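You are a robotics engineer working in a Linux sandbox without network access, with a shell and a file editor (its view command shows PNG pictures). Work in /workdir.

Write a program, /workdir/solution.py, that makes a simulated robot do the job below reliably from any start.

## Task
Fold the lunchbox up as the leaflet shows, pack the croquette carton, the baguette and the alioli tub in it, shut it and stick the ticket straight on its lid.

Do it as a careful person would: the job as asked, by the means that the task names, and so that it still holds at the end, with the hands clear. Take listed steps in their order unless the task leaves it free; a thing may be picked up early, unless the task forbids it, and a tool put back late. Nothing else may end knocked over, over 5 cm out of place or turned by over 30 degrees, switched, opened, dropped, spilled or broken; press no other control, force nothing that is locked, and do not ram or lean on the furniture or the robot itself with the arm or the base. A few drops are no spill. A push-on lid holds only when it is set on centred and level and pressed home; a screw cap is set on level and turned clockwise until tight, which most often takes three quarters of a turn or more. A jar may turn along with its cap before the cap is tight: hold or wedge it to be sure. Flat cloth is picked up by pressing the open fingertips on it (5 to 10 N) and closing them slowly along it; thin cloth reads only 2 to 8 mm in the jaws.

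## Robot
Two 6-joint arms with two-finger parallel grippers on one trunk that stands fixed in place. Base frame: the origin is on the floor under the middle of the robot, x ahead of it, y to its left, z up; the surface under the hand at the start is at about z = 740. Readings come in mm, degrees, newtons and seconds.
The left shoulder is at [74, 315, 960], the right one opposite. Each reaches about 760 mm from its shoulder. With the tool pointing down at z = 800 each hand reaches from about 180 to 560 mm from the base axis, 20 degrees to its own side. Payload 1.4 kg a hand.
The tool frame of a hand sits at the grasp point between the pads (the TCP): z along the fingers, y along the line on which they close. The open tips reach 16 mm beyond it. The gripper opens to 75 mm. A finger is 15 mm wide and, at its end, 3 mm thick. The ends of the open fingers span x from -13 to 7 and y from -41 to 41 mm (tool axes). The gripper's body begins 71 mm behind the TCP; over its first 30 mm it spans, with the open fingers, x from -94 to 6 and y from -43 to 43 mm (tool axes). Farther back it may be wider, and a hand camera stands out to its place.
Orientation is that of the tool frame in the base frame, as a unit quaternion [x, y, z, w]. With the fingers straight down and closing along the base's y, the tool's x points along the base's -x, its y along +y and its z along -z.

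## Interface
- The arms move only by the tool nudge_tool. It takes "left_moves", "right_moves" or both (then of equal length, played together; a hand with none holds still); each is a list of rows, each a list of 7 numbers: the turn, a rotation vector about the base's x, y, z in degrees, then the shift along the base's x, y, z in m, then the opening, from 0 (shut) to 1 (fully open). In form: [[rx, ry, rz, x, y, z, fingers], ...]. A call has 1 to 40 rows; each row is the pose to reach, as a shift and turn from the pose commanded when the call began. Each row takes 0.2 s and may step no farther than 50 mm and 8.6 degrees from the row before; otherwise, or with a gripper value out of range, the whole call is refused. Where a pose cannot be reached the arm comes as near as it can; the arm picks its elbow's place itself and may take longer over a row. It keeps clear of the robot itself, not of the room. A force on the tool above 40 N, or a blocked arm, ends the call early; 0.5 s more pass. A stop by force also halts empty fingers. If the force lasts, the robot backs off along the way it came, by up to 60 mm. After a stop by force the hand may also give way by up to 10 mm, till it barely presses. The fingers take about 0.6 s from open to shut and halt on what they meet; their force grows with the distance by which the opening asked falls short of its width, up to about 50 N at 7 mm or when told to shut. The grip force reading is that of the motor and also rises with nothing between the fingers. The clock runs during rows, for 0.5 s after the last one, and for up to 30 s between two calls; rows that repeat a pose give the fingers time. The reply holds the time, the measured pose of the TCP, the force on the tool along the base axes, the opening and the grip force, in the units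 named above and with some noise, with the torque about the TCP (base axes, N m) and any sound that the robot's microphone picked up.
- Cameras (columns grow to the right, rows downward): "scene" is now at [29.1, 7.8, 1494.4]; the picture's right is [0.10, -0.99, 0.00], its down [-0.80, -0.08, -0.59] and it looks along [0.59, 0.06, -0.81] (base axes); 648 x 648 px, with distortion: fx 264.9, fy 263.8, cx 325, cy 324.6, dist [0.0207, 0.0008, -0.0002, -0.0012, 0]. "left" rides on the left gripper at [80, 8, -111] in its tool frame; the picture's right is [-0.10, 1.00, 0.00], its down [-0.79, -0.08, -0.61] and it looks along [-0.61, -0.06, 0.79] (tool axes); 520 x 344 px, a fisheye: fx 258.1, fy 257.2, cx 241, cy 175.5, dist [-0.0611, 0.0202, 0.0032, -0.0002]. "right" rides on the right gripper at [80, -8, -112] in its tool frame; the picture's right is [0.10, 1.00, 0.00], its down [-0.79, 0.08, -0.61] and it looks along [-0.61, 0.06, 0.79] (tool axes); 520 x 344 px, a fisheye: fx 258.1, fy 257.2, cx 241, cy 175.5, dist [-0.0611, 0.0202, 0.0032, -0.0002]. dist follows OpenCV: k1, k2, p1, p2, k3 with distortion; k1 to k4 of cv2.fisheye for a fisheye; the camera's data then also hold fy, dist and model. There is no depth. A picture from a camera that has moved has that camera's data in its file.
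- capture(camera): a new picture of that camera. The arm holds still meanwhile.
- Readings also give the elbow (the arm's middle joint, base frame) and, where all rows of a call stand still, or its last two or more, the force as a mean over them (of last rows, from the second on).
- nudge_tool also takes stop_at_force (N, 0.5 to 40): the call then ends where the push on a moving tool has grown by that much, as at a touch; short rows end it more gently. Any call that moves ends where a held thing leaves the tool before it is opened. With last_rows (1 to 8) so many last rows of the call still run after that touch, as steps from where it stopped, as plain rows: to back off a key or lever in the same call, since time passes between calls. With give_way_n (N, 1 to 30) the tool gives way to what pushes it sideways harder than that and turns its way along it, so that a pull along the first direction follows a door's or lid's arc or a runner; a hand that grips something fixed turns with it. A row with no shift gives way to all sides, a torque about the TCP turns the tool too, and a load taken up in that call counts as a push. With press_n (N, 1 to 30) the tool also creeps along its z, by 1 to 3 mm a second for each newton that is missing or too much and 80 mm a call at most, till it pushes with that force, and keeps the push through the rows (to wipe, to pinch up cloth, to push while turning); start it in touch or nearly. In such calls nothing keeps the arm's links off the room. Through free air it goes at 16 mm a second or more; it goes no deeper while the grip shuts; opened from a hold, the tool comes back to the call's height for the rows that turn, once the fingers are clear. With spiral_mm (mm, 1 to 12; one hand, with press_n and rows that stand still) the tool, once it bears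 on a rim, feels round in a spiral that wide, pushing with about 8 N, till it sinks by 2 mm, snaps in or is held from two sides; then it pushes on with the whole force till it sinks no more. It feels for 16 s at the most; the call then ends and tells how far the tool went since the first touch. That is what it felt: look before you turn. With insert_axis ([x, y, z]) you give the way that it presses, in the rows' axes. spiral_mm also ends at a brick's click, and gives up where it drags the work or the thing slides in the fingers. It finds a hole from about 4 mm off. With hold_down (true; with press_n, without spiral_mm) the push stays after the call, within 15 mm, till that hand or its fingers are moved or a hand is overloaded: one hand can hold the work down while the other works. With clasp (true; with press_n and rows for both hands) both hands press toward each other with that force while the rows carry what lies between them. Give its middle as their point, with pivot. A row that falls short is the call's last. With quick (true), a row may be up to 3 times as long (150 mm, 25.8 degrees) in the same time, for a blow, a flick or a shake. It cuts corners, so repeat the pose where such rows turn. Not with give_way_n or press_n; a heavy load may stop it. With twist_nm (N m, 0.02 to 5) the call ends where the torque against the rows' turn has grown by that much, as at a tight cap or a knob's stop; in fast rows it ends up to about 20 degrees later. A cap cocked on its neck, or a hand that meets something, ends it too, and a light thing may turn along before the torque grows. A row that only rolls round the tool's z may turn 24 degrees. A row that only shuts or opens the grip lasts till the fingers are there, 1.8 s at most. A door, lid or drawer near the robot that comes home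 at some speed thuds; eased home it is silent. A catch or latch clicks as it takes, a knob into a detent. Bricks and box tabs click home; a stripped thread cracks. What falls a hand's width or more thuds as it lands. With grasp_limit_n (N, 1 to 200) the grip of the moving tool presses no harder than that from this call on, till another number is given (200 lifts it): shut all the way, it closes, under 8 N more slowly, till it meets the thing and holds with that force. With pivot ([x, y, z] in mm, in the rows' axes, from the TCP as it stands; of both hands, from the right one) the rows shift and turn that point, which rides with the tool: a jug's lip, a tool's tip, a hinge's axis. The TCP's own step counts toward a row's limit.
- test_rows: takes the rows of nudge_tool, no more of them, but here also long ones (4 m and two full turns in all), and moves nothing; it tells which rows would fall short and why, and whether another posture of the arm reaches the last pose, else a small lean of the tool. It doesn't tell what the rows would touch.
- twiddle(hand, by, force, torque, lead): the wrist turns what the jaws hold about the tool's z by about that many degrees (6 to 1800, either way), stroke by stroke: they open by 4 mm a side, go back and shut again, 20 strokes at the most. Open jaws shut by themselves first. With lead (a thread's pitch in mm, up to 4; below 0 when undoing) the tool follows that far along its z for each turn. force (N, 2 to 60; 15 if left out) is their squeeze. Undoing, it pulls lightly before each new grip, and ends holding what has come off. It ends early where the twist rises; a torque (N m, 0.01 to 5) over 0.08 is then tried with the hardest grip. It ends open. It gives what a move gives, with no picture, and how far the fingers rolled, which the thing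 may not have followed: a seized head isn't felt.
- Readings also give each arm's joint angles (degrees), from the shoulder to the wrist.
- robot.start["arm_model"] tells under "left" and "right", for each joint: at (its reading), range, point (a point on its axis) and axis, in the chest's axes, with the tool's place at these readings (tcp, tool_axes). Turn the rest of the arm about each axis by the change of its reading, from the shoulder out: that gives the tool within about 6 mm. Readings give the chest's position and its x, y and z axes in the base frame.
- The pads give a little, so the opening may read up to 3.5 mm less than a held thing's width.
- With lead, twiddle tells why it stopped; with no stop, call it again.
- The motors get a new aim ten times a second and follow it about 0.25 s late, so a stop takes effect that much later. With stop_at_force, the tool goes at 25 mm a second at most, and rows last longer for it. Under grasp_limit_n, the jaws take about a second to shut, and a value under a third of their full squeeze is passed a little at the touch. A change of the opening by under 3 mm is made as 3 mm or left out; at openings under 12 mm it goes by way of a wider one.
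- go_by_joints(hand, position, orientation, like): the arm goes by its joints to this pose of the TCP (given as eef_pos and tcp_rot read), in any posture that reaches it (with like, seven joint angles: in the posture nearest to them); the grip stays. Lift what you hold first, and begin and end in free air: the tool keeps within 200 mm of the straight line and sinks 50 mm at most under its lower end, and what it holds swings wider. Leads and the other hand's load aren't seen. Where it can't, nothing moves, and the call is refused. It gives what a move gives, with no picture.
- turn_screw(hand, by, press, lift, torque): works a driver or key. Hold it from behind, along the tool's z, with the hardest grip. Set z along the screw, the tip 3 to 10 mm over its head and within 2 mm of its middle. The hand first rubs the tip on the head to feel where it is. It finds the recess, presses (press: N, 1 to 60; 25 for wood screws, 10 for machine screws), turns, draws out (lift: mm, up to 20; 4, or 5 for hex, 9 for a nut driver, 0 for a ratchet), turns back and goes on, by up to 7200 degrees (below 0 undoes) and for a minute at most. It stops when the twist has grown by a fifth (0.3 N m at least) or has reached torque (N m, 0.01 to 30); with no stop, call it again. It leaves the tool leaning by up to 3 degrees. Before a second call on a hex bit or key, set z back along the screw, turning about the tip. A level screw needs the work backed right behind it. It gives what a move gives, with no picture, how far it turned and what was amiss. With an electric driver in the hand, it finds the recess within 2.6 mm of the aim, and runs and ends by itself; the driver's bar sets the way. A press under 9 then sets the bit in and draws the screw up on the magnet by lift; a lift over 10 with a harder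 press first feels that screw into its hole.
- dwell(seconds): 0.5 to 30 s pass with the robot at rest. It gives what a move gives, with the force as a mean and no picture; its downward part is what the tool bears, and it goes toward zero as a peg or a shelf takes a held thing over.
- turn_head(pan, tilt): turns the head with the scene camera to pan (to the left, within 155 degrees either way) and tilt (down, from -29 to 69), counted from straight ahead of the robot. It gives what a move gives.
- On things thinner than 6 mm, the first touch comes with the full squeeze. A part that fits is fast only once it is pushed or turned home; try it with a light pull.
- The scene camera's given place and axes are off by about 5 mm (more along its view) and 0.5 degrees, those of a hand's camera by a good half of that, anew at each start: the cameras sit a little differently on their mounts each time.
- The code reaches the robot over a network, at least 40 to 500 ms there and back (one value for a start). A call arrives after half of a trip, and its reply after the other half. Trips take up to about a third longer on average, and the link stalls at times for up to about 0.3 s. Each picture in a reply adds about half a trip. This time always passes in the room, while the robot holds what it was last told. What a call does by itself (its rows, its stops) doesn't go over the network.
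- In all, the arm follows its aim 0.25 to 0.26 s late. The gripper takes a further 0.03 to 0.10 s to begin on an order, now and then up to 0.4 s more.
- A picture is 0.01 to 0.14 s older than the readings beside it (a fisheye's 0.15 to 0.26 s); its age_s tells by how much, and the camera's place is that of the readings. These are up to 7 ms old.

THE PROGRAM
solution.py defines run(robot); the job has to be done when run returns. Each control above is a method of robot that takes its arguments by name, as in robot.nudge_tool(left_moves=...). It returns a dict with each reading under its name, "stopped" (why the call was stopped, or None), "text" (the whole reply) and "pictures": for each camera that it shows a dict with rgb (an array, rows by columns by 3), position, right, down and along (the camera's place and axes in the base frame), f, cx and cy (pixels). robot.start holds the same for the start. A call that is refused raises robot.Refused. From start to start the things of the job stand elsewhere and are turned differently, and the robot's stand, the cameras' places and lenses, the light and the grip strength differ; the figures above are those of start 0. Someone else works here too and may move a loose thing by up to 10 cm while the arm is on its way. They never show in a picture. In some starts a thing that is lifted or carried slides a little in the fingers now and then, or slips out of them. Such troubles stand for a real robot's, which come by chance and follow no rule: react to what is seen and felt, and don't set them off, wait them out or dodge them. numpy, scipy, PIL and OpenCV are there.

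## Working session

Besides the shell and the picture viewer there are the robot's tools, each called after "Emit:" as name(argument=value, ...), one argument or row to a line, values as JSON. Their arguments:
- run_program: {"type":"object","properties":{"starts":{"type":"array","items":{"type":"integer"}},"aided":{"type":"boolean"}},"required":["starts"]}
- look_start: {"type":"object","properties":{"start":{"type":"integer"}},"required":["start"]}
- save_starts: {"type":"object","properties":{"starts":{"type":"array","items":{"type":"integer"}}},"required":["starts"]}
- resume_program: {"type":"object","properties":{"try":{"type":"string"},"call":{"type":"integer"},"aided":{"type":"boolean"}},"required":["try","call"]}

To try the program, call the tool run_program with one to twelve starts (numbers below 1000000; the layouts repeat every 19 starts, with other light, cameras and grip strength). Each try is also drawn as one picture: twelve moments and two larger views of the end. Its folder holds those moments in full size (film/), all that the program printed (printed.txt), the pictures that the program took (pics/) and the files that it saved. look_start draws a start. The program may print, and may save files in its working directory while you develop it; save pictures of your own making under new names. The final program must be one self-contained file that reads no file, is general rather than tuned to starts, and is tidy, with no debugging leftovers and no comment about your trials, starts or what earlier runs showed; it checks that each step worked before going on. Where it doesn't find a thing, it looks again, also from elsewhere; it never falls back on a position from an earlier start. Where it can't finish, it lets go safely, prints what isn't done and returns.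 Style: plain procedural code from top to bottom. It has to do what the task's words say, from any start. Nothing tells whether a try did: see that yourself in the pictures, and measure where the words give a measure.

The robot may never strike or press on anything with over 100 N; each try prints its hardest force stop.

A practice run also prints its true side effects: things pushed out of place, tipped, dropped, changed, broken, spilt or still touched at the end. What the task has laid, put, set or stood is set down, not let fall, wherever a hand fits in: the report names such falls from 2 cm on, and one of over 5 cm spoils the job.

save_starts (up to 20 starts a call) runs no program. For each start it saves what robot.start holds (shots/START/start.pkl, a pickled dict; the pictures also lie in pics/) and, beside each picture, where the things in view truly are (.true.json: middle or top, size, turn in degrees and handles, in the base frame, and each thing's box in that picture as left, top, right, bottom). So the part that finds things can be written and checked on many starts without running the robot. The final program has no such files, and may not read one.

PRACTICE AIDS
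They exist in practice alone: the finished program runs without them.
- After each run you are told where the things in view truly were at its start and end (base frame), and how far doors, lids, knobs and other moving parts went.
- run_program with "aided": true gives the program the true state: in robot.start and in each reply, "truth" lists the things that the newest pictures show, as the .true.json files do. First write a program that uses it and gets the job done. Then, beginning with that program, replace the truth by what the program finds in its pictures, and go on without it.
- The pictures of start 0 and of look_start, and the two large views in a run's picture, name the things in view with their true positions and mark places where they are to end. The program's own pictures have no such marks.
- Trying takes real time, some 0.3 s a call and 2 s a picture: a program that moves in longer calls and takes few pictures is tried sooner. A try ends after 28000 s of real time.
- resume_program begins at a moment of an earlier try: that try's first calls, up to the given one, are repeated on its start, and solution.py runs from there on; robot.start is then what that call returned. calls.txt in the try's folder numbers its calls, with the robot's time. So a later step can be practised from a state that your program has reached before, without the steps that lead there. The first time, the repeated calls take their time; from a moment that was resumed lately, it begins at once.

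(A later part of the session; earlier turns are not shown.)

View /workdir/tmp/packs.png

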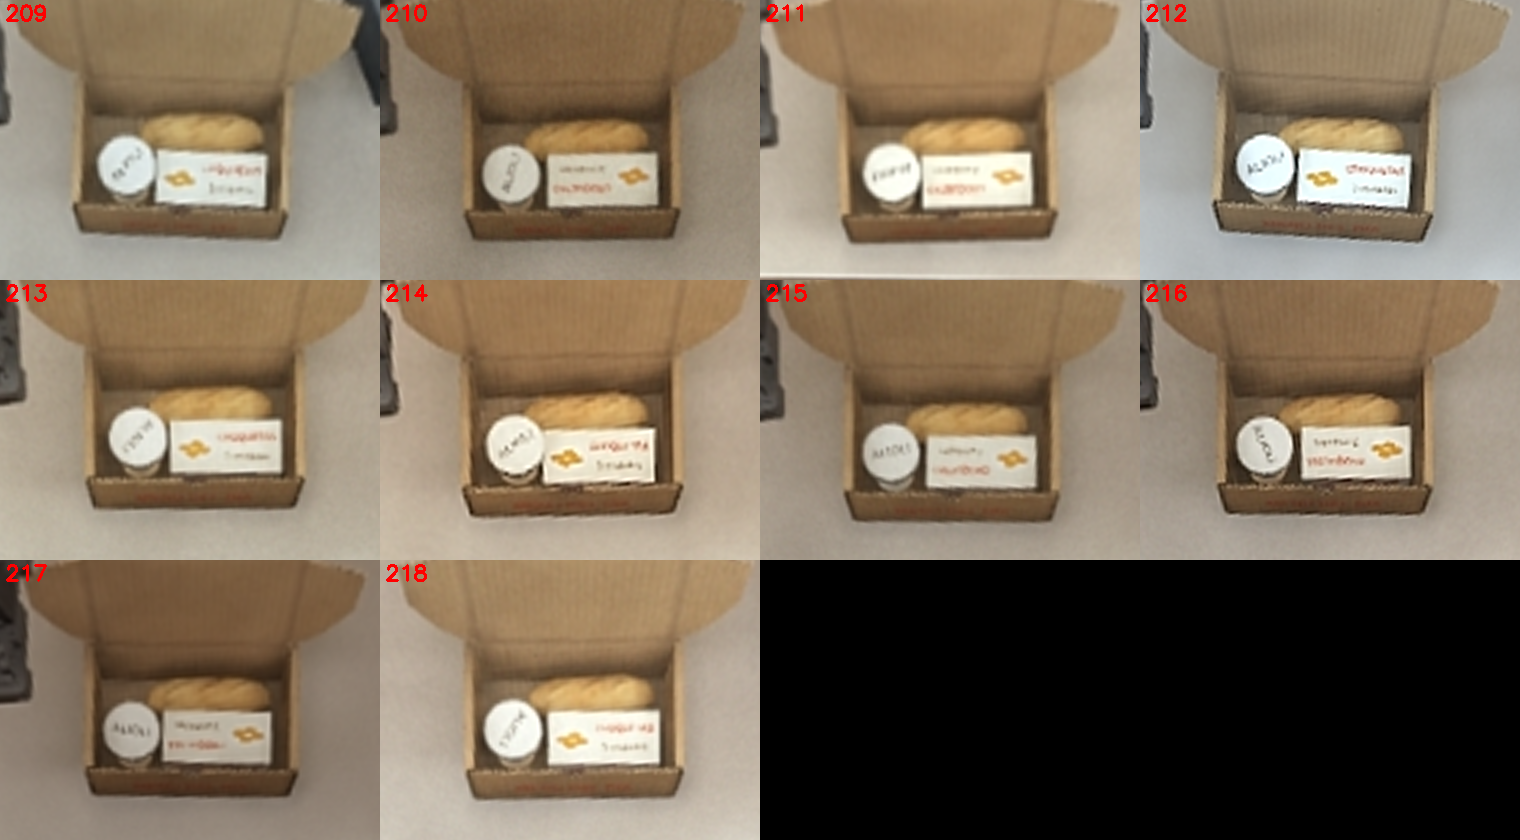

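Emit:
run_program(
  starts=[219,220,221,222,223,224,225,226,227,228],
  aided=false,
)

```text
start 219: the program ran to its end; ended at 1362 s after 875 calls; force stops 1, the hardest at 40 N; side effects: none; picture: runs/111_start219/film.png
truly, at the start (base frame, mm): lunchbox middle [305.0, 19.0, 741.0], turned -100.0 degrees; croquette carton middle [444.0, 442.0, 756.0], turned -89.0 degrees; lunchbox inside top [309.0, 18.0, 743.0], turned -100.0 degrees; baguette middle [527.0, 272.0, 755.0], turned -91.0 degrees; alioli tub middle [591.0, 484.0, 762.0], turned 149.0 degrees; ticket middle [360.0, -396.0, 815.0], turned -82.0 degrees; lunchbox right outer wall middle [281.0, -114.0, 741.0], turned to 0.0 degrees (shut 90.0, open 0.0); lunchbox front wall middle [213.0, 35.0, 741.0], turned to 0.0 degrees (shut 90.0, open 0.0); lunchbox right front ear middle [192.0, -90.0, 741.0], turned to -0.0 degrees (shut 90.0, open 0.0); lunchbox right wall top middle [275.0, -148.0, 741.0], turned to 0.0 degrees (shut 90.0, open 0.0); lunchbox back wall middle [396.0, 3.0, 741.0], turned to -0.0 degrees (shut 90.0, open 0.0); lunchbox right back ear middle [373.0, -123.0, 741.0], turned to 0.0 degrees (shut 90.0, open 0.0); lunchbox right inner wall middle [269.0, -182.0, 741.0], turned to 0.0 degrees (shut 90.0, open 0.0); lunchbox left outer wall middle [328.0, 152.0, 741.0], turned to 0.0 degrees (shut 90.0, open 0.0); lunchbox left front ear middle [237.0, 160.0, 741.0], turned to -0.0 degrees (shut 90.0, open 0.0); lunchbox lid middle [486.0, -13.0, 741.0], turned to -0.0 degrees (shut 90.0, open 0.0)
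truly, at the end (base frame, mm): ticket middle [391.0, -26.0, 804.0], turned -91.0 degrees; label feeder middle [403.0, -390.0, 777.0], turned -82.0 degrees; lunchbox right wall top middle [388.0, -103.0, 805.0], turned to 90.2 degrees (shut 90.0, open 0.0); lunchbox left wall top middle [388.0, 97.0, 805.0], turned to 90.2 degrees (shut 90.0, open 0.0); lunchbox right outer wall middle [388.0, -107.0, 773.0], turned to 89.6 degrees (shut 90.0, open 0.0); lunchbox left outer wall middle [388.0, 100.0, 773.0], turned to 89.6 degrees (shut 90.0, open 0.0); lunchbox right inner wall middle [388.0, -100.0, 773.0], turned to 89.1 degrees (shut 90.0, open 0.0); lunchbox right lid wing middle [388.0, -96.0, 779.0], turned to 89.1 degrees (shut 90.0, open 0.0); lunchbox left inner wall middle [388.0, 93.0, 773.0], turned to 89.2 degrees (shut 90.0, open 0.0); lunchbox left lid wing middle [389.0, 89.0, 779.0], turned to 89.1 degrees (shut 90.0, open 0.0)
truly, parts that move: lunchbox right outer wall turns from 90 (shut) to 0 (open) degrees: 0 at the start, 0 to 90.4 on the way, 89.6 at the end; lunchbox front wall turns from 90 (shut) to 0 (open) degrees: 0 at the start, 0 to 124.3 on the way, 89.3 at the end; lunchbox right front ear turns from 90 (shut) to 0 (open) degrees: -0 at the start, -9.3 to 172 on the way, 89.5 at the end; lunchbox right wall top turns from 90 (shut) to 0 (open) degrees: 0 at the start, 0 to 99.5 on the way, 90.2 at the end; lunchbox back wall turns from 90 (shut) to 0 (open) degrees: -0 at the start, -0 to 91.2 on the way, 91.1 at the end; lunchbox right back ear turns from 90 (shut) to 0 (open) degrees: 0 at the start, 0 to 172 on the way, 89.6 at the end; lunchbox right inner wall turns from 90 (shut) to 0 (open) degrees: 0 at the start, 0 to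 106.7 on the way, 89.1 at the end; lunchbox left outer wall turns from 90 (shut) to 0 (open) degrees: 0 at the start, 0 to 90.4 on the way, 89.6 at the end
pack the baguette: something slipped out of the fingers

start 220: the program ran to its end; ended at 1425 s after 1058 calls; force stops 1, the hardest at 40 N; side effects: none; picture: runs/111_start220/film.png
truly, at the start (base frame, mm): lunchbox middle [245.0, -22.0, 741.0], turned -99.0 degrees; croquette carton middle [585.0, 176.0, 756.0], turned -87.0 degrees; lunchbox inside top [249.0, -22.0, 743.0], turned -99.0 degrees; baguette middle [432.0, 222.0, 755.0], turned -143.0 degrees; alioli tub middle [680.0, 321.0, 762.0], turned -172.0 degrees; ticket middle [513.0, -351.0, 815.0], turned -51.0 degrees; lunchbox right back ear middle [317.0, -162.0, 741.0], turned to 0.0 degrees (shut 90.0, open 0.0); lunchbox back wall middle [337.0, -36.0, 741.0], turned to -0.0 degrees (shut 90.0, open 0.0); lunchbox right outer wall middle [225.0, -155.0, 741.0], turned to 0.0 degrees (shut 90.0, open 0.0); lunchbox right lid wing middle [411.0, -164.0, 741.0], turned to 0.0 degrees (shut 90.0, open 0.0); lunchbox right wall top middle [220.0, -190.0, 741.0], turned to 0.0 degrees (shut 90.0, open 0.0); lunchbox lid middle [428.0, -50.0, 741.0], turned to -0.0 degrees (shut 90.0, open 0.0); lunchbox right inner wall middle [215.0, -224.0, 741.0], turned to 0.0 degrees (shut 90.0, open 0.0); lunchbox right front ear middle [135.0, -134.0, 741.0], turned to -0.0 degrees (shut 90.0, open 0.0); lunchbox front wall middle [154.0, -8.0, 741.0], turned to 0.0 degrees (shut 90.0, open 0.0); lunchbox tuck flap middle [514.0, -63.0, 741.0], turned to -0.0 degrees (shut 90.0, open 0.0)
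truly, at the end (base frame, mm): ticket middle [399.0, -27.0, 804.0], turned -88.0 degrees; label feeder middle [546.0, -324.0, 777.0], turned -51.0 degrees; lunchbox right wall top middle [393.0, -107.0, 804.0], turned to 91.0 degrees (shut 90.0, open 0.0); lunchbox left wall top middle [387.0, 94.0, 804.0], turned to 92.8 degrees (shut 90.0, open 0.0); lunchbox left outer wall middle [387.0, 97.0, 773.0], turned to 89.6 degrees (shut 90.0, open 0.0); lunchbox right outer wall middle [393.0, -110.0, 773.0], turned to 89.6 degrees (shut 90.0, open 0.0); lunchbox right inner wall middle [393.0, -103.0, 773.0], turned to 88.4 degrees (shut 90.0, open 0.0); lunchbox left inner wall middle [387.0, 90.0, 773.0], turned to 86.5 degrees (shut 90.0, open 0.0); lunchbox right lid wing middle [393.0, -99.0, 779.0], turned to 89.0 degrees (shut 90.0, open 0.0); lunchbox left lid wing middle [387.0, 86.0, 779.0], turned to 89.0 degrees (shut 90.0, open 0.0)
truly, parts that move: lunchbox right back ear turns from 90 (shut) to 0 (open) degrees: 0 at the start, 0 to 172 on the way, 89.5 at the end; lunchbox back wall turns from 90 (shut) to 0 (open) degrees: -0 at the start, -0 to 91.2 on the way, 91.1 at the end; lunchbox right outer wall turns from 90 (shut) to 0 (open) degrees: 0 at the start, 0 to 90.4 on the way, 89.6 at the end; lunchbox right lid wing turns from 90 (shut) to 0 (open) degrees: 0 at the start, 0 to 154.6 on the way, 89 at the end; lunchbox right wall top turns from 90 (shut) to 0 (open) degrees: 0 at the start, 0 to 99.7 on the way, 91 at the end; lunchbox lid turns from 90 (shut) to 0 (open) degrees: -0 at the start, -2 to 91.1 on the way, 91.1 at the end; lunchbox right inner wall turns from 90 (shut) to 0 (open) degrees: 0 at the start, 0 to 99 on the way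, 88.4 at the end; lunchbox right front ear turns from 90 (shut) to 0 (open) degrees: -0 at the start, -6.8 to 172 on the way, 89.5 at the end
pack the alioli tub: the alioli tub has moved

start 221: the program ran to its end; ended at 1392 s after 994 calls; force stops 0; side effects: none; picture: runs/111_start221/film.png
truly, at the start (base frame, mm): lunchbox middle [314.0, -50.0, 741.0], turned -73.0 degrees; croquette carton middle [390.0, 237.0, 756.0], turned 104.0 degrees; lunchbox inside top [318.0, -49.0, 743.0], turned -73.0 degrees; baguette middle [579.0, 191.0, 755.0], turned 179.0 degrees; alioli tub middle [527.0, 262.0, 762.0], turned 164.0 degrees; ticket middle [551.0, -406.0, 815.0], turned -118.0 degrees; lunchbox right outer wall middle [354.0, -179.0, 741.0], turned to 0.0 degrees (shut 90.0, open 0.0); lunchbox front wall middle [226.0, -77.0, 741.0], turned to 0.0 degrees (shut 90.0, open 0.0); lunchbox right front ear middle [264.0, -198.0, 741.0], turned to -0.0 degrees (shut 90.0, open 0.0); lunchbox right wall top middle [364.0, -212.0, 741.0], turned to 0.0 degrees (shut 90.0, open 0.0); lunchbox back wall middle [404.0, -23.0, 741.0], turned to -0.0 degrees (shut 90.0, open 0.0); lunchbox right back ear middle [439.0, -145.0, 741.0], turned to 0.0 degrees (shut 90.0, open 0.0); lunchbox right inner wall middle [374.0, -245.0, 741.0], turned to 0.0 degrees (shut 90.0, open 0.0); lunchbox left outer wall middle [275.0, 79.0, 741.0], turned to 0.0 degrees (shut 90.0, open 0.0); lunchbox left front ear middle [190.0, 45.0, 741.0], turned to -0.0 degrees (shut 90.0, open 0.0); lunchbox lid middle [491.0, 4.0, 741.0], turned to -0.0 degrees (shut 90.0, open 0.0)
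truly, at the end (base frame, mm): ticket middle [381.0, -29.0, 804.0], turned -91.0 degrees; lunchbox right wall top middle [376.0, -106.0, 805.0], turned to 90.1 degrees (shut 90.0, open 0.0); lunchbox left wall top middle [378.0, 95.0, 804.0], turned to 93.5 degrees (shut 90.0, open 0.0); label feeder middle [589.0, -426.0, 777.0], turned -118.0 degrees; lunchbox right outer wall middle [376.0, -109.0, 773.0], turned to 89.6 degrees (shut 90.0, open 0.0); lunchbox right inner wall middle [376.0, -102.0, 773.0], turned to 89.2 degrees (shut 90.0, open 0.0); lunchbox right lid wing middle [376.0, -98.0, 779.0], turned to 89.1 degrees (shut 90.0, open 0.0); lunchbox left outer wall middle [378.0, 98.0, 773.0], turned to 89.6 degrees (shut 90.0, open 0.0); lunchbox left inner wall middle [378.0, 91.0, 773.0], turned to 85.8 degrees (shut 90.0, open 0.0); lunchbox left lid wing middle [379.0, 87.0, 779.0], turned to 89.0 degrees (shut 90.0, open 0.0)
truly, parts that move: lunchbox right outer wall turns from 90 (shut) to 0 (open) degrees: 0 at the start, 0 to 90.4 on the way, 89.6 at the end; lunchbox front wall turns from 90 (shut) to 0 (open) degrees: 0 at the start, 0 to 117.8 on the way, 89.4 at the end; lunchbox right front ear turns from 90 (shut) to 0 (open) degrees: -0 at the start, -7.1 to 172 on the way, 89.5 at the end; lunchbox right wall top turns from 90 (shut) to 0 (open) degrees: 0 at the start, 0 to 99.7 on the way, 90.1 at the end; lunchbox back wall turns from 90 (shut) to 0 (open) degrees: -0 at the start, -0 to 91.2 on the way, 91 at the end; lunchbox right back ear turns from 90 (shut) to 0 (open) degrees: 0 at the start, 0 to 172 on the way, 89.5 at the end; lunchbox right inner wall turns from 90 (shut) to 0 (open) degrees: 0 at the start, 0 to 98.2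 on the way, 89.2 at the end; lunchbox left outer wall turns from 90 (shut) to 0 (open) degrees: 0 at the start, 0 to 90.4 on the way, 89.6 at the end
make room: the croquette carton has moved

start 222: the program ran to its end; ended at 1591 s after 935 calls; force stops 0; side effects: none; picture: runs/111_start222/film.png
truly, at the start (base frame, mm): lunchbox middle [439.0, -112.0, 741.0], turned -116.0 degrees; croquette carton middle [623.0, 165.0, 756.0], turned -178.0 degrees; lunchbox inside top [443.0, -114.0, 743.0], turned -116.0 degrees; baguette middle [639.0, 89.0, 755.0], turned 174.0 degrees; alioli tub middle [430.0, 330.0, 762.0], turned 98.0 degrees; ticket middle [528.0, -492.0, 815.0], turned -66.0 degrees; lunchbox right front ear middle [300.0, -185.0, 741.0], turned to -0.0 degrees (shut 90.0, open 0.0); lunchbox right outer wall middle [379.0, -233.0, 741.0], turned to 0.0 degrees (shut 90.0, open 0.0); lunchbox right wall top middle [364.0, -264.0, 741.0], turned to 0.0 degrees (shut 90.0, open 0.0); lunchbox right inner wall middle [348.0, -295.0, 741.0], turned to 0.0 degrees (shut 90.0, open 0.0); lunchbox right back ear middle [465.0, -267.0, 741.0], turned to 0.0 degrees (shut 90.0, open 0.0); lunchbox front wall middle [356.0, -71.0, 741.0], turned to 0.0 degrees (shut 90.0, open 0.0); lunchbox back wall middle [523.0, -154.0, 741.0], turned to -0.0 degrees (shut 90.0, open 0.0); lunchbox right lid wing middle [554.0, -298.0, 741.0], turned to 0.0 degrees (shut 90.0, open 0.0); lunchbox left front ear middle [414.0, 43.0, 741.0], turned to -0.0 degrees (shut 90.0, open 0.0); lunchbox lid middle [604.0, -194.0, 741.0], turned to -0.0 degrees (shut 90.0, open 0.0)
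truly, at the end (base frame, mm): ticket middle [399.0, -16.0, 805.0], turned -87.0 degrees; label feeder middle [567.0, -474.0, 777.0], turned -66.0 degrees; lunchbox left wall top middle [393.0, 104.0, 805.0], turned to 90.0 degrees (shut 90.0, open 0.0); lunchbox right wall top middle [398.0, -96.0, 804.0], turned to 93.2 degrees (shut 90.0, open 0.0); lunchbox left outer wall middle [392.0, 107.0, 773.0], turned to 89.6 degrees (shut 90.0, open 0.0); lunchbox left inner wall middle [393.0, 100.0, 774.0], turned to 89.4 degrees (shut 90.0, open 0.0); lunchbox left lid wing middle [393.0, 96.0, 779.0], turned to 89.1 degrees (shut 90.0, open 0.0); lunchbox right outer wall middle [398.0, -100.0, 773.0], turned to 89.6 degrees (shut 90.0, open 0.0); lunchbox right inner wall middle [397.0, -92.0, 773.0], turned to 86.2 degrees (shut 90.0, open 0.0); lunchbox right lid wing middle [398.0, -88.0, 779.0], turned to 89.0 degrees (shut 90.0, open 0.0)
truly, parts that move: lunchbox right front ear turns from 90 (shut) to 0 (open) degrees: -0 at the start, -0 to 169.3 on the way, 89.5 at the end; lunchbox right outer wall turns from 90 (shut) to 0 (open) degrees: 0 at the start, 0 to 90.4 on the way, 89.6 at the end; lunchbox right wall top turns from 90 (shut) to 0 (open) degrees: 0 at the start, 0 to 98.3 on the way, 93.2 at the end; lunchbox right inner wall turns from 90 (shut) to 0 (open) degrees: 0 at the start, 0 to 109.3 on the way, 86.2 at the end; lunchbox right back ear turns from 90 (shut) to 0 (open) degrees: 0 at the start, 0 to 172 on the way, 89.6 at the end; lunchbox front wall turns from 90 (shut) to 0 (open) degrees: 0 at the start, 0 to 126.2 on the way, 89.3 at the end; lunchbox back wall turns from 90 (shut) to 0 (open) degrees: -0 at the start, -0 to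 91.2 on the way, 91.1 at the end; lunchbox right lid wing turns from 90 (shut) to 0 (open) degrees: 0 at the start, 0 to 153.2 on the way, 89 at the end
pack the baguette: a hand fell short of its place

start 223: the program ran to its end; ended at 1190 s after 900 calls; force stops 0; side effects: none; picture: runs/111_start223/film.png
truly, at the start (base frame, mm): lunchbox middle [315.0, -8.0, 741.0], turned -85.0 degrees; croquette carton middle [628.0, 435.0, 756.0], turned 79.0 degrees; lunchbox inside top [319.0, -7.0, 743.0], turned -85.0 degrees; baguette middle [445.0, 270.0, 755.0], turned -60.0 degrees; alioli tub middle [619.0, 202.0, 762.0], turned 127.0 degrees; ticket middle [523.0, -338.0, 815.0], turned -83.0 degrees; lunchbox left inner wall middle [296.0, 196.0, 741.0], turned to 0.0 degrees (shut 90.0, open 0.0); lunchbox left wall top middle [299.0, 161.0, 741.0], turned to 0.0 degrees (shut 90.0, open 0.0); lunchbox left outer wall middle [303.0, 127.0, 741.0], turned to 0.0 degrees (shut 90.0, open 0.0); lunchbox left back ear middle [395.0, 128.0, 741.0], turned to 0.0 degrees (shut 90.0, open 0.0); lunchbox front wall middle [223.0, -16.0, 741.0], turned to 0.0 degrees (shut 90.0, open 0.0); lunchbox left front ear middle [212.0, 111.0, 741.0], turned to -0.0 degrees (shut 90.0, open 0.0); lunchbox right front ear middle [236.0, -143.0, 741.0], turned to -0.0 degrees (shut 90.0, open 0.0); lunchbox right outer wall middle [328.0, -142.0, 741.0], turned to 0.0 degrees (shut 90.0, open 0.0); lunchbox left lid wing middle [489.0, 124.0, 741.0], turned to 0.0 degrees (shut 90.0, open 0.0); lunchbox right wall top middle [331.0, -177.0, 741.0], turned to 0.0 degrees (shut 90.0, open 0.0)
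truly, at the end (base frame, mm): ticket middle [390.0, -32.0, 804.0], turned -91.0 degrees; lunchbox right wall top middle [387.0, -111.0, 805.0], turned to 89.8 degrees (shut 90.0, open 0.0); label feeder middle [566.0, -333.0, 777.0], turned -83.0 degrees; lunchbox left wall top middle [388.0, 89.0, 804.0], turned to 90.8 degrees (shut 90.0, open 0.0); lunchbox right outer wall middle [387.0, -115.0, 773.0], turned to 89.6 degrees (shut 90.0, open 0.0); lunchbox right inner wall middle [387.0, -108.0, 774.0], turned to 89.6 degrees (shut 90.0, open 0.0); lunchbox right lid wing middle [387.0, -104.0, 779.0], turned to 89.1 degrees (shut 90.0, open 0.0); lunchbox left outer wall middle [388.0, 92.0, 773.0], turned to 89.6 degrees (shut 90.0, open 0.0); lunchbox left inner wall middle [388.0, 85.0, 773.0], turned to 88.6 degrees (shut 90.0, open 0.0); lunchbox left lid wing middle [388.0, 81.0, 779.0], turned to 89.1 degrees (shut 90.0, open 0.0)
truly, parts that move: lunchbox left inner wall turns from 90 (shut) to 0 (open) degrees: 0 at the start, 0 to 108.4 on the way, 88.6 at the end; lunchbox left wall top turns from 90 (shut) to 0 (open) degrees: 0 at the start, 0 to 99 on the way, 90.8 at the end; lunchbox left outer wall turns from 90 (shut) to 0 (open) degrees: 0 at the start, 0 to 90.4 on the way, 89.6 at the end; lunchbox left back ear turns from 90 (shut) to 0 (open) degrees: 0 at the start, 0 to 172 on the way, 89.6 at the end; lunchbox front wall turns from 90 (shut) to 0 (open) degrees: 0 at the start, 0 to 122.9 on the way, 89.2 at the end; lunchbox left front ear turns from 90 (shut) to 0 (open) degrees: -0 at the start, -0 to 172 on the way, 89.5 at the end; lunchbox right front ear turns from 90 (shut) to 0 (open) degrees: -0 at the start, -7.2 to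 172 on the way, 89.5 at the end; lunchbox right outer wall turns from 90 (shut) to 0 (open) degrees: 0 at the start, 0 to 90.4 on the way, 89.6 at the end

start 224: the program ran to its end; ended at 1427 s after 936 calls; force stops 0; side effects: none; picture: runs/111_start224/film.png
truly, at the start (base frame, mm): lunchbox middle [376.0, -50.0, 741.0], turned -106.0 degrees; croquette carton middle [646.0, 148.0, 756.0], turned -68.0 degrees; lunchbox inside top [380.0, -52.0, 743.0], turned -106.0 degrees; baguette middle [417.0, 315.0, 755.0], turned 68.0 degrees; alioli tub middle [589.0, 343.0, 762.0], turned 121.0 degrees; ticket middle [568.0, -440.0, 815.0], turned -108.0 degrees; lunchbox front wall middle [287.0, -24.0, 741.0], turned to 0.0 degrees (shut 90.0, open 0.0); lunchbox right outer wall middle [338.0, -180.0, 741.0], turned to 0.0 degrees (shut 90.0, open 0.0); lunchbox right front ear middle [252.0, -147.0, 741.0], turned to -0.0 degrees (shut 90.0, open 0.0); lunchbox left front ear middle [324.0, 98.0, 741.0], turned to -0.0 degrees (shut 90.0, open 0.0); lunchbox left inner wall middle [434.0, 145.0, 741.0], turned to 0.0 degrees (shut 90.0, open 0.0); lunchbox left wall top middle [424.0, 112.0, 741.0], turned to 0.0 degrees (shut 90.0, open 0.0); lunchbox right wall top middle [328.0, -213.0, 741.0], turned to 0.0 degrees (shut 90.0, open 0.0); lunchbox left outer wall middle [414.0, 79.0, 741.0], turned to 0.0 degrees (shut 90.0, open 0.0); lunchbox back wall middle [465.0, -77.0, 741.0], turned to -0.0 degrees (shut 90.0, open 0.0); lunchbox right back ear middle [428.0, -199.0, 741.0], turned to 0.0 degrees (shut 90.0, open 0.0)
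truly, at the end (base frame, mm): ticket middle [392.0, -23.0, 804.0], turned -92.0 degrees; lunchbox left wall top middle [385.0, 101.0, 804.0], turned to 92.2 degrees (shut 90.0, open 0.0); lunchbox right wall top middle [387.0, -99.0, 804.0], turned to 91.7 degrees (shut 90.0, open 0.0); lunchbox left outer wall middle [385.0, 105.0, 773.0], turned to 89.6 degrees (shut 90.0, open 0.0); lunchbox right outer wall middle [387.0, -102.0, 773.0], turned to 89.6 degrees (shut 90.0, open 0.0); lunchbox left inner wall middle [385.0, 97.0, 773.0], turned to 87.1 degrees (shut 90.0, open 0.0); lunchbox left lid wing middle [385.0, 93.0, 779.0], turned to 89.0 degrees (shut 90.0, open 0.0); lunchbox right inner wall middle [387.0, -95.0, 773.0], turned to 87.6 degrees (shut 90.0, open 0.0); lunchbox right lid wing middle [387.0, -91.0, 779.0], turned to 89.0 degrees (shut 90.0, open 0.0); label feeder middle [609.0, -453.0, 777.0], turned -108.0 degrees
truly, parts that move: lunchbox front wall turns from 90 (shut) to 0 (open) degrees: 0 at the start, 0 to 125.1 on the way, 89.2 at the end; lunchbox right outer wall turns from 90 (shut) to 0 (open) degrees: 0 at the start, 0 to 90.4 on the way, 89.6 at the end; lunchbox right front ear turns from 90 (shut) to 0 (open) degrees: -0 at the start, -0 to 172 on the way, 89.5 at the end; lunchbox left front ear turns from 90 (shut) to 0 (open) degrees: -0 at the start, -0 to 172 on the way, 89.5 at the end; lunchbox left inner wall turns from 90 (shut) to 0 (open) degrees: 0 at the start, 0 to 111.5 on the way, 87.1 at the end; lunchbox left wall top turns from 90 (shut) to 0 (open) degrees: 0 at the start, 0 to 98.6 on the way, 92.2 at the end; lunchbox right wall top turns from 90 (shut) to 0 (open) degrees: 0 at the start, 0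 to 99.8 on the way, 91.7 at the end; lunchbox left outer wall turns from 90 (shut) to 0 (open) degrees: 0 at the start, 0 to 90.4 on the way, 89.6 at the end

start 225: the program ran to its end; ended at 1580 s after 1054 calls; force stops 0; side effects: none; picture: runs/111_start225/film.png
truly, at the start (base frame, mm): lunchbox middle [255.0, -33.0, 741.0], turned -77.0 degrees; croquette carton middle [397.0, 320.0, 756.0], turned -55.0 degrees; lunchbox inside top [259.0, -32.0, 743.0], turned -77.0 degrees; baguette middle [433.0, 203.0, 755.0], turned -6.0 degrees; alioli tub middle [546.0, 368.0, 762.0], turned 117.0 degrees; ticket middle [374.0, -455.0, 815.0], turned -85.0 degrees; lunchbox left back ear middle [315.0, 112.0, 741.0], turned to 0.0 degrees (shut 90.0, open 0.0); lunchbox left inner wall middle [208.0, 165.0, 741.0], turned to 0.0 degrees (shut 90.0, open 0.0); lunchbox left wall top middle [216.0, 132.0, 741.0], turned to 0.0 degrees (shut 90.0, open 0.0); lunchbox left lid wing middle [409.0, 121.0, 741.0], turned to 0.0 degrees (shut 90.0, open 0.0); lunchbox left outer wall middle [224.0, 98.0, 741.0], turned to 0.0 degrees (shut 90.0, open 0.0); lunchbox right outer wall middle [286.0, -165.0, 741.0], turned to 0.0 degrees (shut 90.0, open 0.0); lunchbox front wall middle [165.0, -55.0, 741.0], turned to 0.0 degrees (shut 90.0, open 0.0); lunchbox back wall middle [346.0, -12.0, 741.0], turned to -0.0 degrees (shut 90.0, open 0.0); lunchbox right front ear middle [195.0, -178.0, 741.0], turned to -0.0 degrees (shut 90.0, open 0.0); lunchbox right wall top middle [294.0, -199.0, 741.0], turned to 0.0 degrees (shut 90.0, open 0.0)
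truly, at the end (base frame, mm): ticket middle [394.0, -32.0, 804.0], turned -89.0 degrees; label feeder middle [417.0, -451.0, 777.0], turned -85.0 degrees; lunchbox left wall top middle [393.0, 92.0, 804.0], turned to 93.6 degrees (shut 90.0, open 0.0); lunchbox right wall top middle [393.0, -109.0, 805.0], turned to 90.0 degrees (shut 90.0, open 0.0); lunchbox left outer wall middle [393.0, 95.0, 773.0], turned to 89.6 degrees (shut 90.0, open 0.0); lunchbox right outer wall middle [393.0, -112.0, 773.0], turned to 89.6 degrees (shut 90.0, open 0.0); lunchbox left inner wall middle [393.0, 88.0, 773.0], turned to 85.8 degrees (shut 90.0, open 0.0); lunchbox left lid wing middle [393.0, 84.0, 779.0], turned to 89.0 degrees (shut 90.0, open 0.0); lunchbox right inner wall middle [393.0, -105.0, 774.0], turned to 89.4 degrees (shut 90.0, open 0.0)
truly, parts that move: lunchbox left back ear turns from 90 (shut) to 0 (open) degrees: 0 at the start, 0 to 172 on the way, 89.5 at the end; lunchbox left inner wall turns from 90 (shut) to 0 (open) degrees: 0 at the start, 0 to 109.3 on the way, 85.8 at the end; lunchbox left wall top turns from 90 (shut) to 0 (open) degrees: 0 at the start, 0 to 98.3 on the way, 93.6 at the end; lunchbox left lid wing turns from 90 (shut) to 0 (open) degrees: 0 at the start, -1.2 to 153.7 on the way, 89 at the end; lunchbox left outer wall turns from 90 (shut) to 0 (open) degrees: 0 at the start, 0 to 90.4 on the way, 89.6 at the end; lunchbox right outer wall turns from 90 (shut) to 0 (open) degrees: 0 at the start, 0 to 90.4 on the way, 89.6 at the end; lunchbox front wall turns from 90 (shut) to 0 (open) degrees: 0 at the start, 0 to 120.9 on the way, 89.3 at the end; lunchbox back wall turns from 90 (shut) to 0 (open) degrees: -0 at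 the start, -0 to 91.2 on the way, 91.1 at the end
make room: something slipped out of the fingers
pack the alioli tub: something slipped out of the fingers
shut the lid: it did not take

start 226: the program ran to its end; ended at 1294 s after 866 calls; force stops 0; side effects: none; picture: runs/111_start226/film.png
truly, at the start (base frame, mm): lunchbox middle [340.0, 74.0, 741.0], turned -118.0 degrees; croquette carton middle [577.0, 290.0, 756.0], turned 157.0 degrees; lunchbox inside top [344.0, 73.0, 743.0], turned -118.0 degrees; baguette middle [317.0, 436.0, 755.0], turned 63.0 degrees; alioli tub middle [279.0, 295.0, 762.0], turned 89.0 degrees; ticket middle [443.0, -407.0, 815.0], turned -53.0 degrees; lunchbox left front ear middle [320.0, 230.0, 741.0], turned to -0.0 degrees (shut 90.0, open 0.0); lunchbox right outer wall middle [277.0, -45.0, 741.0], turned to 0.0 degrees (shut 90.0, open 0.0); lunchbox right wall top middle [260.0, -75.0, 741.0], turned to 0.0 degrees (shut 90.0, open 0.0); lunchbox right inner wall middle [244.0, -106.0, 741.0], turned to 0.0 degrees (shut 90.0, open 0.0); lunchbox right front ear middle [200.0, 5.0, 741.0], turned to -0.0 degrees (shut 90.0, open 0.0); lunchbox left outer wall middle [404.0, 193.0, 741.0], turned to 0.0 degrees (shut 90.0, open 0.0); lunchbox left wall top middle [421.0, 224.0, 741.0], turned to 0.0 degrees (shut 90.0, open 0.0); lunchbox right back ear middle [361.0, -81.0, 741.0], turned to 0.0 degrees (shut 90.0, open 0.0); lunchbox left inner wall middle [437.0, 254.0, 741.0], turned to 0.0 degrees (shut 90.0, open 0.0); lunchbox front wall middle [259.0, 118.0, 741.0], turned to 0.0 degrees (shut 90.0, open 0.0)
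truly, at the end (base frame, mm): ticket middle [396.0, -25.0, 804.0], turned -88.0 degrees; label feeder middle [477.0, -381.0, 777.0], turned -53.0 degrees; lunchbox right wall top middle [392.0, -105.0, 805.0], turned to 90.2 degrees (shut 90.0, open 0.0); lunchbox left wall top middle [386.0, 95.0, 804.0], turned to 90.7 degrees (shut 90.0, open 0.0); lunchbox right outer wall middle [392.0, -109.0, 773.0], turned to 89.6 degrees (shut 90.0, open 0.0); lunchbox left outer wall middle [386.0, 98.0, 773.0], turned to 89.6 degrees (shut 90.0, open 0.0); lunchbox right inner wall middle [392.0, -102.0, 773.0], turned to 89.2 degrees (shut 90.0, open 0.0); lunchbox right lid wing middle [392.0, -98.0, 779.0], turned to 89.1 degrees (shut 90.0, open 0.0); lunchbox left inner wall middle [387.0, 91.0, 773.0], turned to 88.7 degrees (shut 90.0, open 0.0); lunchbox left lid wing middle [387.0, 87.0, 779.0], turned to 89.0 degrees (shut 90.0, open 0.0)
truly, parts that move: lunchbox left front ear turns from 90 (shut) to 0 (open) degrees: -0 at the start, -0.2 to 162.1 on the way, 89.5 at the end; lunchbox right outer wall turns from 90 (shut) to 0 (open) degrees: 0 at the start, 0 to 90.4 on the way, 89.6 at the end; lunchbox right wall top turns from 90 (shut) to 0 (open) degrees: 0 at the start, -0.1 to 98.6 on the way, 90.2 at the end; lunchbox right inner wall turns from 90 (shut) to 0 (open) degrees: 0 at the start, -0.1 to 99.1 on the way, 89.2 at the end; lunchbox right front ear turns from 90 (shut) to 0 (open) degrees: -0 at the start, -0 to 172 on the way, 89.5 at the end; lunchbox left outer wall turns from 90 (shut) to 0 (open) degrees: 0 at the start, 0 to 90.4 on the way, 89.6 at the end; lunchbox left wall top turns from 90 (shut) to 0 (open) degrees: 0 at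 the start, 0 to 99.7 on the way, 90.7 at the end; lunchbox right back ear turns from 90 (shut) to 0 (open) degrees: 0 at the start, 0 to 172 on the way, 89.6 at the end

start 227: the program ran to its end; ended at 1343 s after 1026 calls; force stops 0; side effects: none; picture: runs/111_start227/film.png
truly, at the start (base frame, mm): lunchbox middle [356.0, -50.0, 741.0], turned -95.0 degrees; croquette carton middle [543.0, 220.0, 756.0], turned -140.0 degrees; lunchbox inside top [360.0, -51.0, 743.0], turned -95.0 degrees; baguette middle [365.0, 292.0, 755.0], turned 95.0 degrees; alioli tub middle [737.0, 324.0, 762.0], turned 120.0 degrees; ticket middle [439.0, -429.0, 815.0], turned -116.0 degrees; lunchbox front wall middle [264.0, -42.0, 741.0], turned to 0.0 degrees (shut 90.0, open 0.0); lunchbox right outer wall middle [345.0, -185.0, 741.0], turned to 0.0 degrees (shut 90.0, open 0.0); lunchbox right front ear middle [254.0, -169.0, 741.0], turned to -0.0 degrees (shut 90.0, open 0.0); lunchbox right wall top middle [342.0, -220.0, 741.0], turned to 0.0 degrees (shut 90.0, open 0.0); lunchbox back wall middle [449.0, -58.0, 741.0], turned to -0.0 degrees (shut 90.0, open 0.0); lunchbox right back ear middle [437.0, -185.0, 741.0], turned to 0.0 degrees (shut 90.0, open 0.0); lunchbox right inner wall middle [339.0, -254.0, 741.0], turned to 0.0 degrees (shut 90.0, open 0.0); lunchbox left front ear middle [276.0, 84.0, 741.0], turned to -0.0 degrees (shut 90.0, open 0.0); lunchbox left outer wall middle [368.0, 84.0, 741.0], turned to 0.0 degrees (shut 90.0, open 0.0); lunchbox left back ear middle [459.0, 69.0, 741.0], turned to 0.0 degrees (shut 90.0, open 0.0)
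truly, at the end (base frame, mm): ticket middle [386.0, -22.0, 804.0], turned -91.0 degrees; label feeder middle [477.0, -448.0, 777.0], turned -116.0 degrees; lunchbox left wall top middle [386.0, 101.0, 805.0], turned to 89.6 degrees (shut 90.0, open 0.0); lunchbox right wall top middle [387.0, -99.0, 804.0], turned to 93.3 degrees (shut 90.0, open 0.0); lunchbox left outer wall middle [386.0, 105.0, 773.0], turned to 89.6 degrees (shut 90.0, open 0.0); lunchbox right outer wall middle [387.0, -102.0, 773.0], turned to 89.6 degrees (shut 90.0, open 0.0); lunchbox left inner wall middle [386.0, 98.0, 774.0], turned to 89.7 degrees (shut 90.0, open 0.0); lunchbox right inner wall middle [387.0, -95.0, 773.0], turned to 86.0 degrees (shut 90.0, open 0.0); lunchbox right lid wing middle [387.0, -91.0, 779.0], turned to 89.0 degrees (shut 90.0, open 0.0)
truly, parts that move: lunchbox front wall turns from 90 (shut) to 0 (open) degrees: 0 at the start, 0 to 125.2 on the way, 89.4 at the end; lunchbox right outer wall turns from 90 (shut) to 0 (open) degrees: 0 at the start, 0 to 90.4 on the way, 89.6 at the end; lunchbox right front ear turns from 90 (shut) to 0 (open) degrees: -0 at the start, -0 to 172 on the way, 89.5 at the end; lunchbox right wall top turns from 90 (shut) to 0 (open) degrees: 0 at the start, 0 to 98.6 on the way, 93.3 at the end; lunchbox back wall turns from 90 (shut) to 0 (open) degrees: -0 at the start, -0 to 91.2 on the way, 91 at the end; lunchbox right back ear turns from 90 (shut) to 0 (open) degrees: 0 at the start, 0 to 172 on the way, 89.5 at the end; lunchbox right inner wall turns from 90 (shut) to 0 (open) degrees: 0 at the start, 0 to 106.5 on the way, 86 at the end; lunchbox left front ear turns from 90 (shut) to 0 (open) degrees: -0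 at the start, -0 to 172 on the way, 89.5 at the end
pack the croquette carton: something slipped out of the fingers
pack the alioli tub: the alioli tub has moved

start 228: the program ran to its end; ended at 1454 s after 991 calls; force stops 0; side effects: none; picture: runs/111_start228/film.png
truly, at the start (base frame, mm): lunchbox middle [313.0, 19.0, 741.0], turned -72.0 degrees; croquette carton middle [469.0, 294.0, 756.0], turned 56.0 degrees; lunchbox inside top [317.0, 20.0, 743.0], turned -72.0 degrees; baguette middle [677.0, 388.0, 755.0], turned -51.0 degrees; alioli tub middle [497.0, 415.0, 762.0], turned 90.0 degrees; ticket middle [498.0, -265.0, 815.0], turned -70.0 degrees; lunchbox right front ear middle [266.0, -131.0, 741.0], turned to -0.0 degrees (shut 90.0, open 0.0); lunchbox front wall middle [225.0, -10.0, 741.0], turned to 0.0 degrees (shut 90.0, open 0.0); lunchbox right outer wall middle [356.0, -109.0, 741.0], turned to 0.0 degrees (shut 90.0, open 0.0); lunchbox right wall top middle [367.0, -142.0, 741.0], turned to 0.0 degrees (shut 90.0, open 0.0); lunchbox right inner wall middle [378.0, -175.0, 741.0], turned to 0.0 degrees (shut 90.0, open 0.0); lunchbox left inner wall middle [248.0, 213.0, 741.0], turned to 0.0 degrees (shut 90.0, open 0.0); lunchbox left back ear middle [360.0, 169.0, 741.0], turned to 0.0 degrees (shut 90.0, open 0.0); lunchbox right back ear middle [440.0, -73.0, 741.0], turned to 0.0 degrees (shut 90.0, open 0.0); lunchbox back wall middle [401.0, 49.0, 741.0], turned to -0.0 degrees (shut 90.0, open 0.0); lunchbox left lid wing middle [452.0, 187.0, 741.0], turned to 0.0 degrees (shut 90.0, open 0.0)
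truly, at the end (base frame, mm): lunchbox middle [400.0, 5.0, 741.0], turned -90.0 degrees; croquette carton middle [387.0, -26.0, 759.0], turned -90.0 degrees; lunchbox inside top [404.0, 5.0, 743.0], turned -90.0 degrees; baguette middle [434.0, -14.0, 758.0], turned -89.0 degrees; alioli tub middle [403.0, 261.0, 762.0], turned 46.0 degrees; ticket middle [498.0, -265.0, 815.0], turned -70.0 degrees; lunchbox left lid wing middle [463.0, 120.0, 865.0], turned to 0.0 degrees (shut 90.0, open 0.0); lunchbox right lid wing middle [464.0, -110.0, 865.0], turned to 0.0 degrees (shut 90.0, open 0.0); label feeder middle [539.0, -251.0, 777.0], turned -70.0 degrees; lunchbox left wall top middle [400.0, 105.0, 804.0], turned to 93.7 degrees (shut 90.0, open 0.0); lunchbox right wall top middle [400.0, -95.0, 805.0], turned to 88.3 degrees (shut 90.0, open 0.0); lunchbox left outer wall middle [400.0, 108.0, 773.0], turned to 89.6 degrees (shut 90.0, open 0.0); lunchbox right outer wall middle [400.0, -99.0, 773.0], turned to 89.6 degrees (shut 90.0, open 0.0); lunchbox left inner wall middle [400.0, 101.0, 773.0], turned to 85.6 degrees (shut 90.0, open 0.0); lunchbox right inner wall middle [400.0, -92.0, 774.0], turned to 91.1 degrees (shut 90.0, open 0.0)
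truly, parts that move: lunchbox right front ear turns from 90 (shut) to 0 (open) degrees: -0 at the start, -6.3 to 172 on the way, 89.5 at the end; lunchbox front wall turns from 90 (shut) to 0 (open) degrees: 0 at the start, 0 to 127 on the way, 89.3 at the end; lunchbox right outer wall turns from 90 (shut) to 0 (open) degrees: 0 at the start, 0 to 90.4 on the way, 89.6 at the end; lunchbox right wall top turns from 90 (shut) to 0 (open) degrees: 0 at the start, 0 to 99.3 on the way, 88.3 at the end; lunchbox right inner wall turns from 90 (shut) to 0 (open) degrees: 0 at the start, 0 to 109.9 on the way, 91.1 at the end; lunchbox left inner wall turns from 90 (shut) to 0 (open) degrees: 0 at the start, 0 to 108.4 on the way, 85.6 at the end; lunchbox left back ear turns from 90 (shut) to 0 (open) degrees: 0 at the start, 0 to 172 on the way, 89.6 at the end; lunchbox right back ear turns from 90 (shut) to 0 (open) degrees: 0 at the start, 0 to 172 on the way, 89.5 at the end
make room: something slipped out of the fingers
pack the alioli tub: something slipped out of the fingers
pack the alioli tub: the alioli tub has moved
pack the alioli tub: the alioli tub was not found
pack the alioli tub: the alioli tub was not found
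pack the alioli tub: the alioli tub was not found
pack the alioli tub: the alioli tub was not found
pack the alioli tub: the alioli tub was not found
pack the alioli tub: the alioli tub was not found
Not done: pack the alioli tub, fold the lid's flaps, crease the lid, shut the lid, stick the ticket on, press the lid home
```

```bash
cd /workdir; ls runs/111_start228/pics/*.png | sed 's/.*\///' | sort -n | tail -90 | tr '\n' ' '; grep -n "^def " solution.py | sed -n 1,140p | cut -d'(' -f1 | tr '\n' ' '
```

```text
854_scene.png 855_left.png 857_scene.png 858_left.png 860_scene.png 861_left.png 863_scene.png 864_left.png 866_scene.png 867_left.png 875_scene.png 878_scene.png 879_left.png 880_right.png 881_scene.png 883_scene.png 885_scene.png 886_left.png 888_scene.png 889_left.png 891_scene.png 892_left.png 894_scene.png 895_left.png 897_scene.png 898_left.png 906_scene.png 909_scene.png 910_left.png 911_right.png 912_scene.png 914_scene.png 916_scene.png 917_left.png 919_scene.png 920_left.png 922_scene.png 923_left.png 925_scene.png 926_left.png 928_scene.png 929_left.png 937_scene.png 940_scene.png 941_left.png 942_right.png 943_scene.png 945_scene.png 947_scene.png 948_left.png 950_scene.png 951_left.png 953_scene.png 954_left.png 956_scene.png 957_left.png 959_scene.png 960_left.png 968_scene.png 971_scene.png 972_left.png 973_right.png 974_scene.png 976_scene.png 978_scene.png 979_left.png 981_scene.png 982_left.png 984_scene.png 985_left.png 987_scene.png 988_left.png 990_scene.png 991_left.png 999_scene.png 1002_scene.png 1003_left.png 1004_right.png 1005_scene.png 1007_scene.png 1009_scene.png 1010_left.png 1012_scene.png 1013_left.png 1015_scene.png 1016_left.png 1018_scene.png 1019_left.png 1021_scene.png 1022_left.png 29:def require 36:def vec 40:def sin 44:def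 cos 48:def norm 52:def unit 56:def rot 60:def rotvec 64:def turned 68:def heading 72:def wrapped 76:def cross 97:def setup 114:def camera_axes 118:def chain 129:def true_chain 140:def solve 154:def read_joints 159:def forget_aim 163:def tip_pose 167:def goal_pose 171:def gap_of 175:def take 183:def short_rows 196:def aim_anew 211:def send 248:def way 253:def trace 271:def push_offset 277:def dead_band 285:def compensate 296:def move 309:def go 313:def settle 325:def relax 331:def brace 338:def follow 358:def bearing 362:def attitude 367:def wrist_turn 371:def posture 377:def hover 385:def travel 398:def above 402:def lift 407:def park 422:def mirrored 426:def make_panels 450:def rim 462:def make_chart 475:def panel_frames 484:def box_rims 488:def first_hit 500:def along 504:def at 508:def in_box 512:def held 516:def fold 520:def curl_of 531:def distance_to 539:def project 556:def camera_pose 565:def block 569:def hand_shapes 577:def hand_cloud 581:def robot_parts 593:def snap 608:def sample 612:def plan_view 619:def find_steps 635:def picture_normals 641:def match_box 660:def box_errors 664:def improve 674:def search_box 694:def calibrate_scene 719:def fit_arm 733:def calibrate_arm 748:def add_rays 766:def misfit 778:def place_roughly 789:def fold_roughly 799:def fit_box 824:def take_views 829:def fit_views 840:def accept 845:def look 853:def survey 888:def slopes 892:def tub_figures 904:def figures_of 913:def match_thing 931:def find_thing 938:def note_thing 945:def is_toppled 949:def find_tub 965:def find_things 985:def spot 1010:def clear_height 1015:def land 1021:def anchor 1030:def hold_base 1040:def stand_by 1048:def grip_card 1053:def slide_spot 1062:def slide_box 1099:def find_edge 1108:def get_under_edge 1115:def fingertip 1122:def fold_back_ear 1145:def on_back_ear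 1152:def grip_back_ear 1165:def spring 1170:def raise_back_wall 1176:def leave_back_ear 1180:def lower_back_wall 1187:def crease_back_wall 1200:def pinch_front_wall 1238:def crease_front_wall 1256:def fold_front_ear 1285:def on_side 1292:def crease_side 1315:def tray_place 1319:def hold_walls 1356:def astride_side 1367:def roll_side 1379:def latched 1383:def latch_side 1418:def let_go 1424:def hold_right_side 1430:def close_side 1443:def close_right_side 1448:def close_left_side 1459:def square_tray 1484:def from_shoulder 1488:def others_on_table 1492:def room_around 1499:def lane 1504:def lies_in_box 1508:def fits 
```

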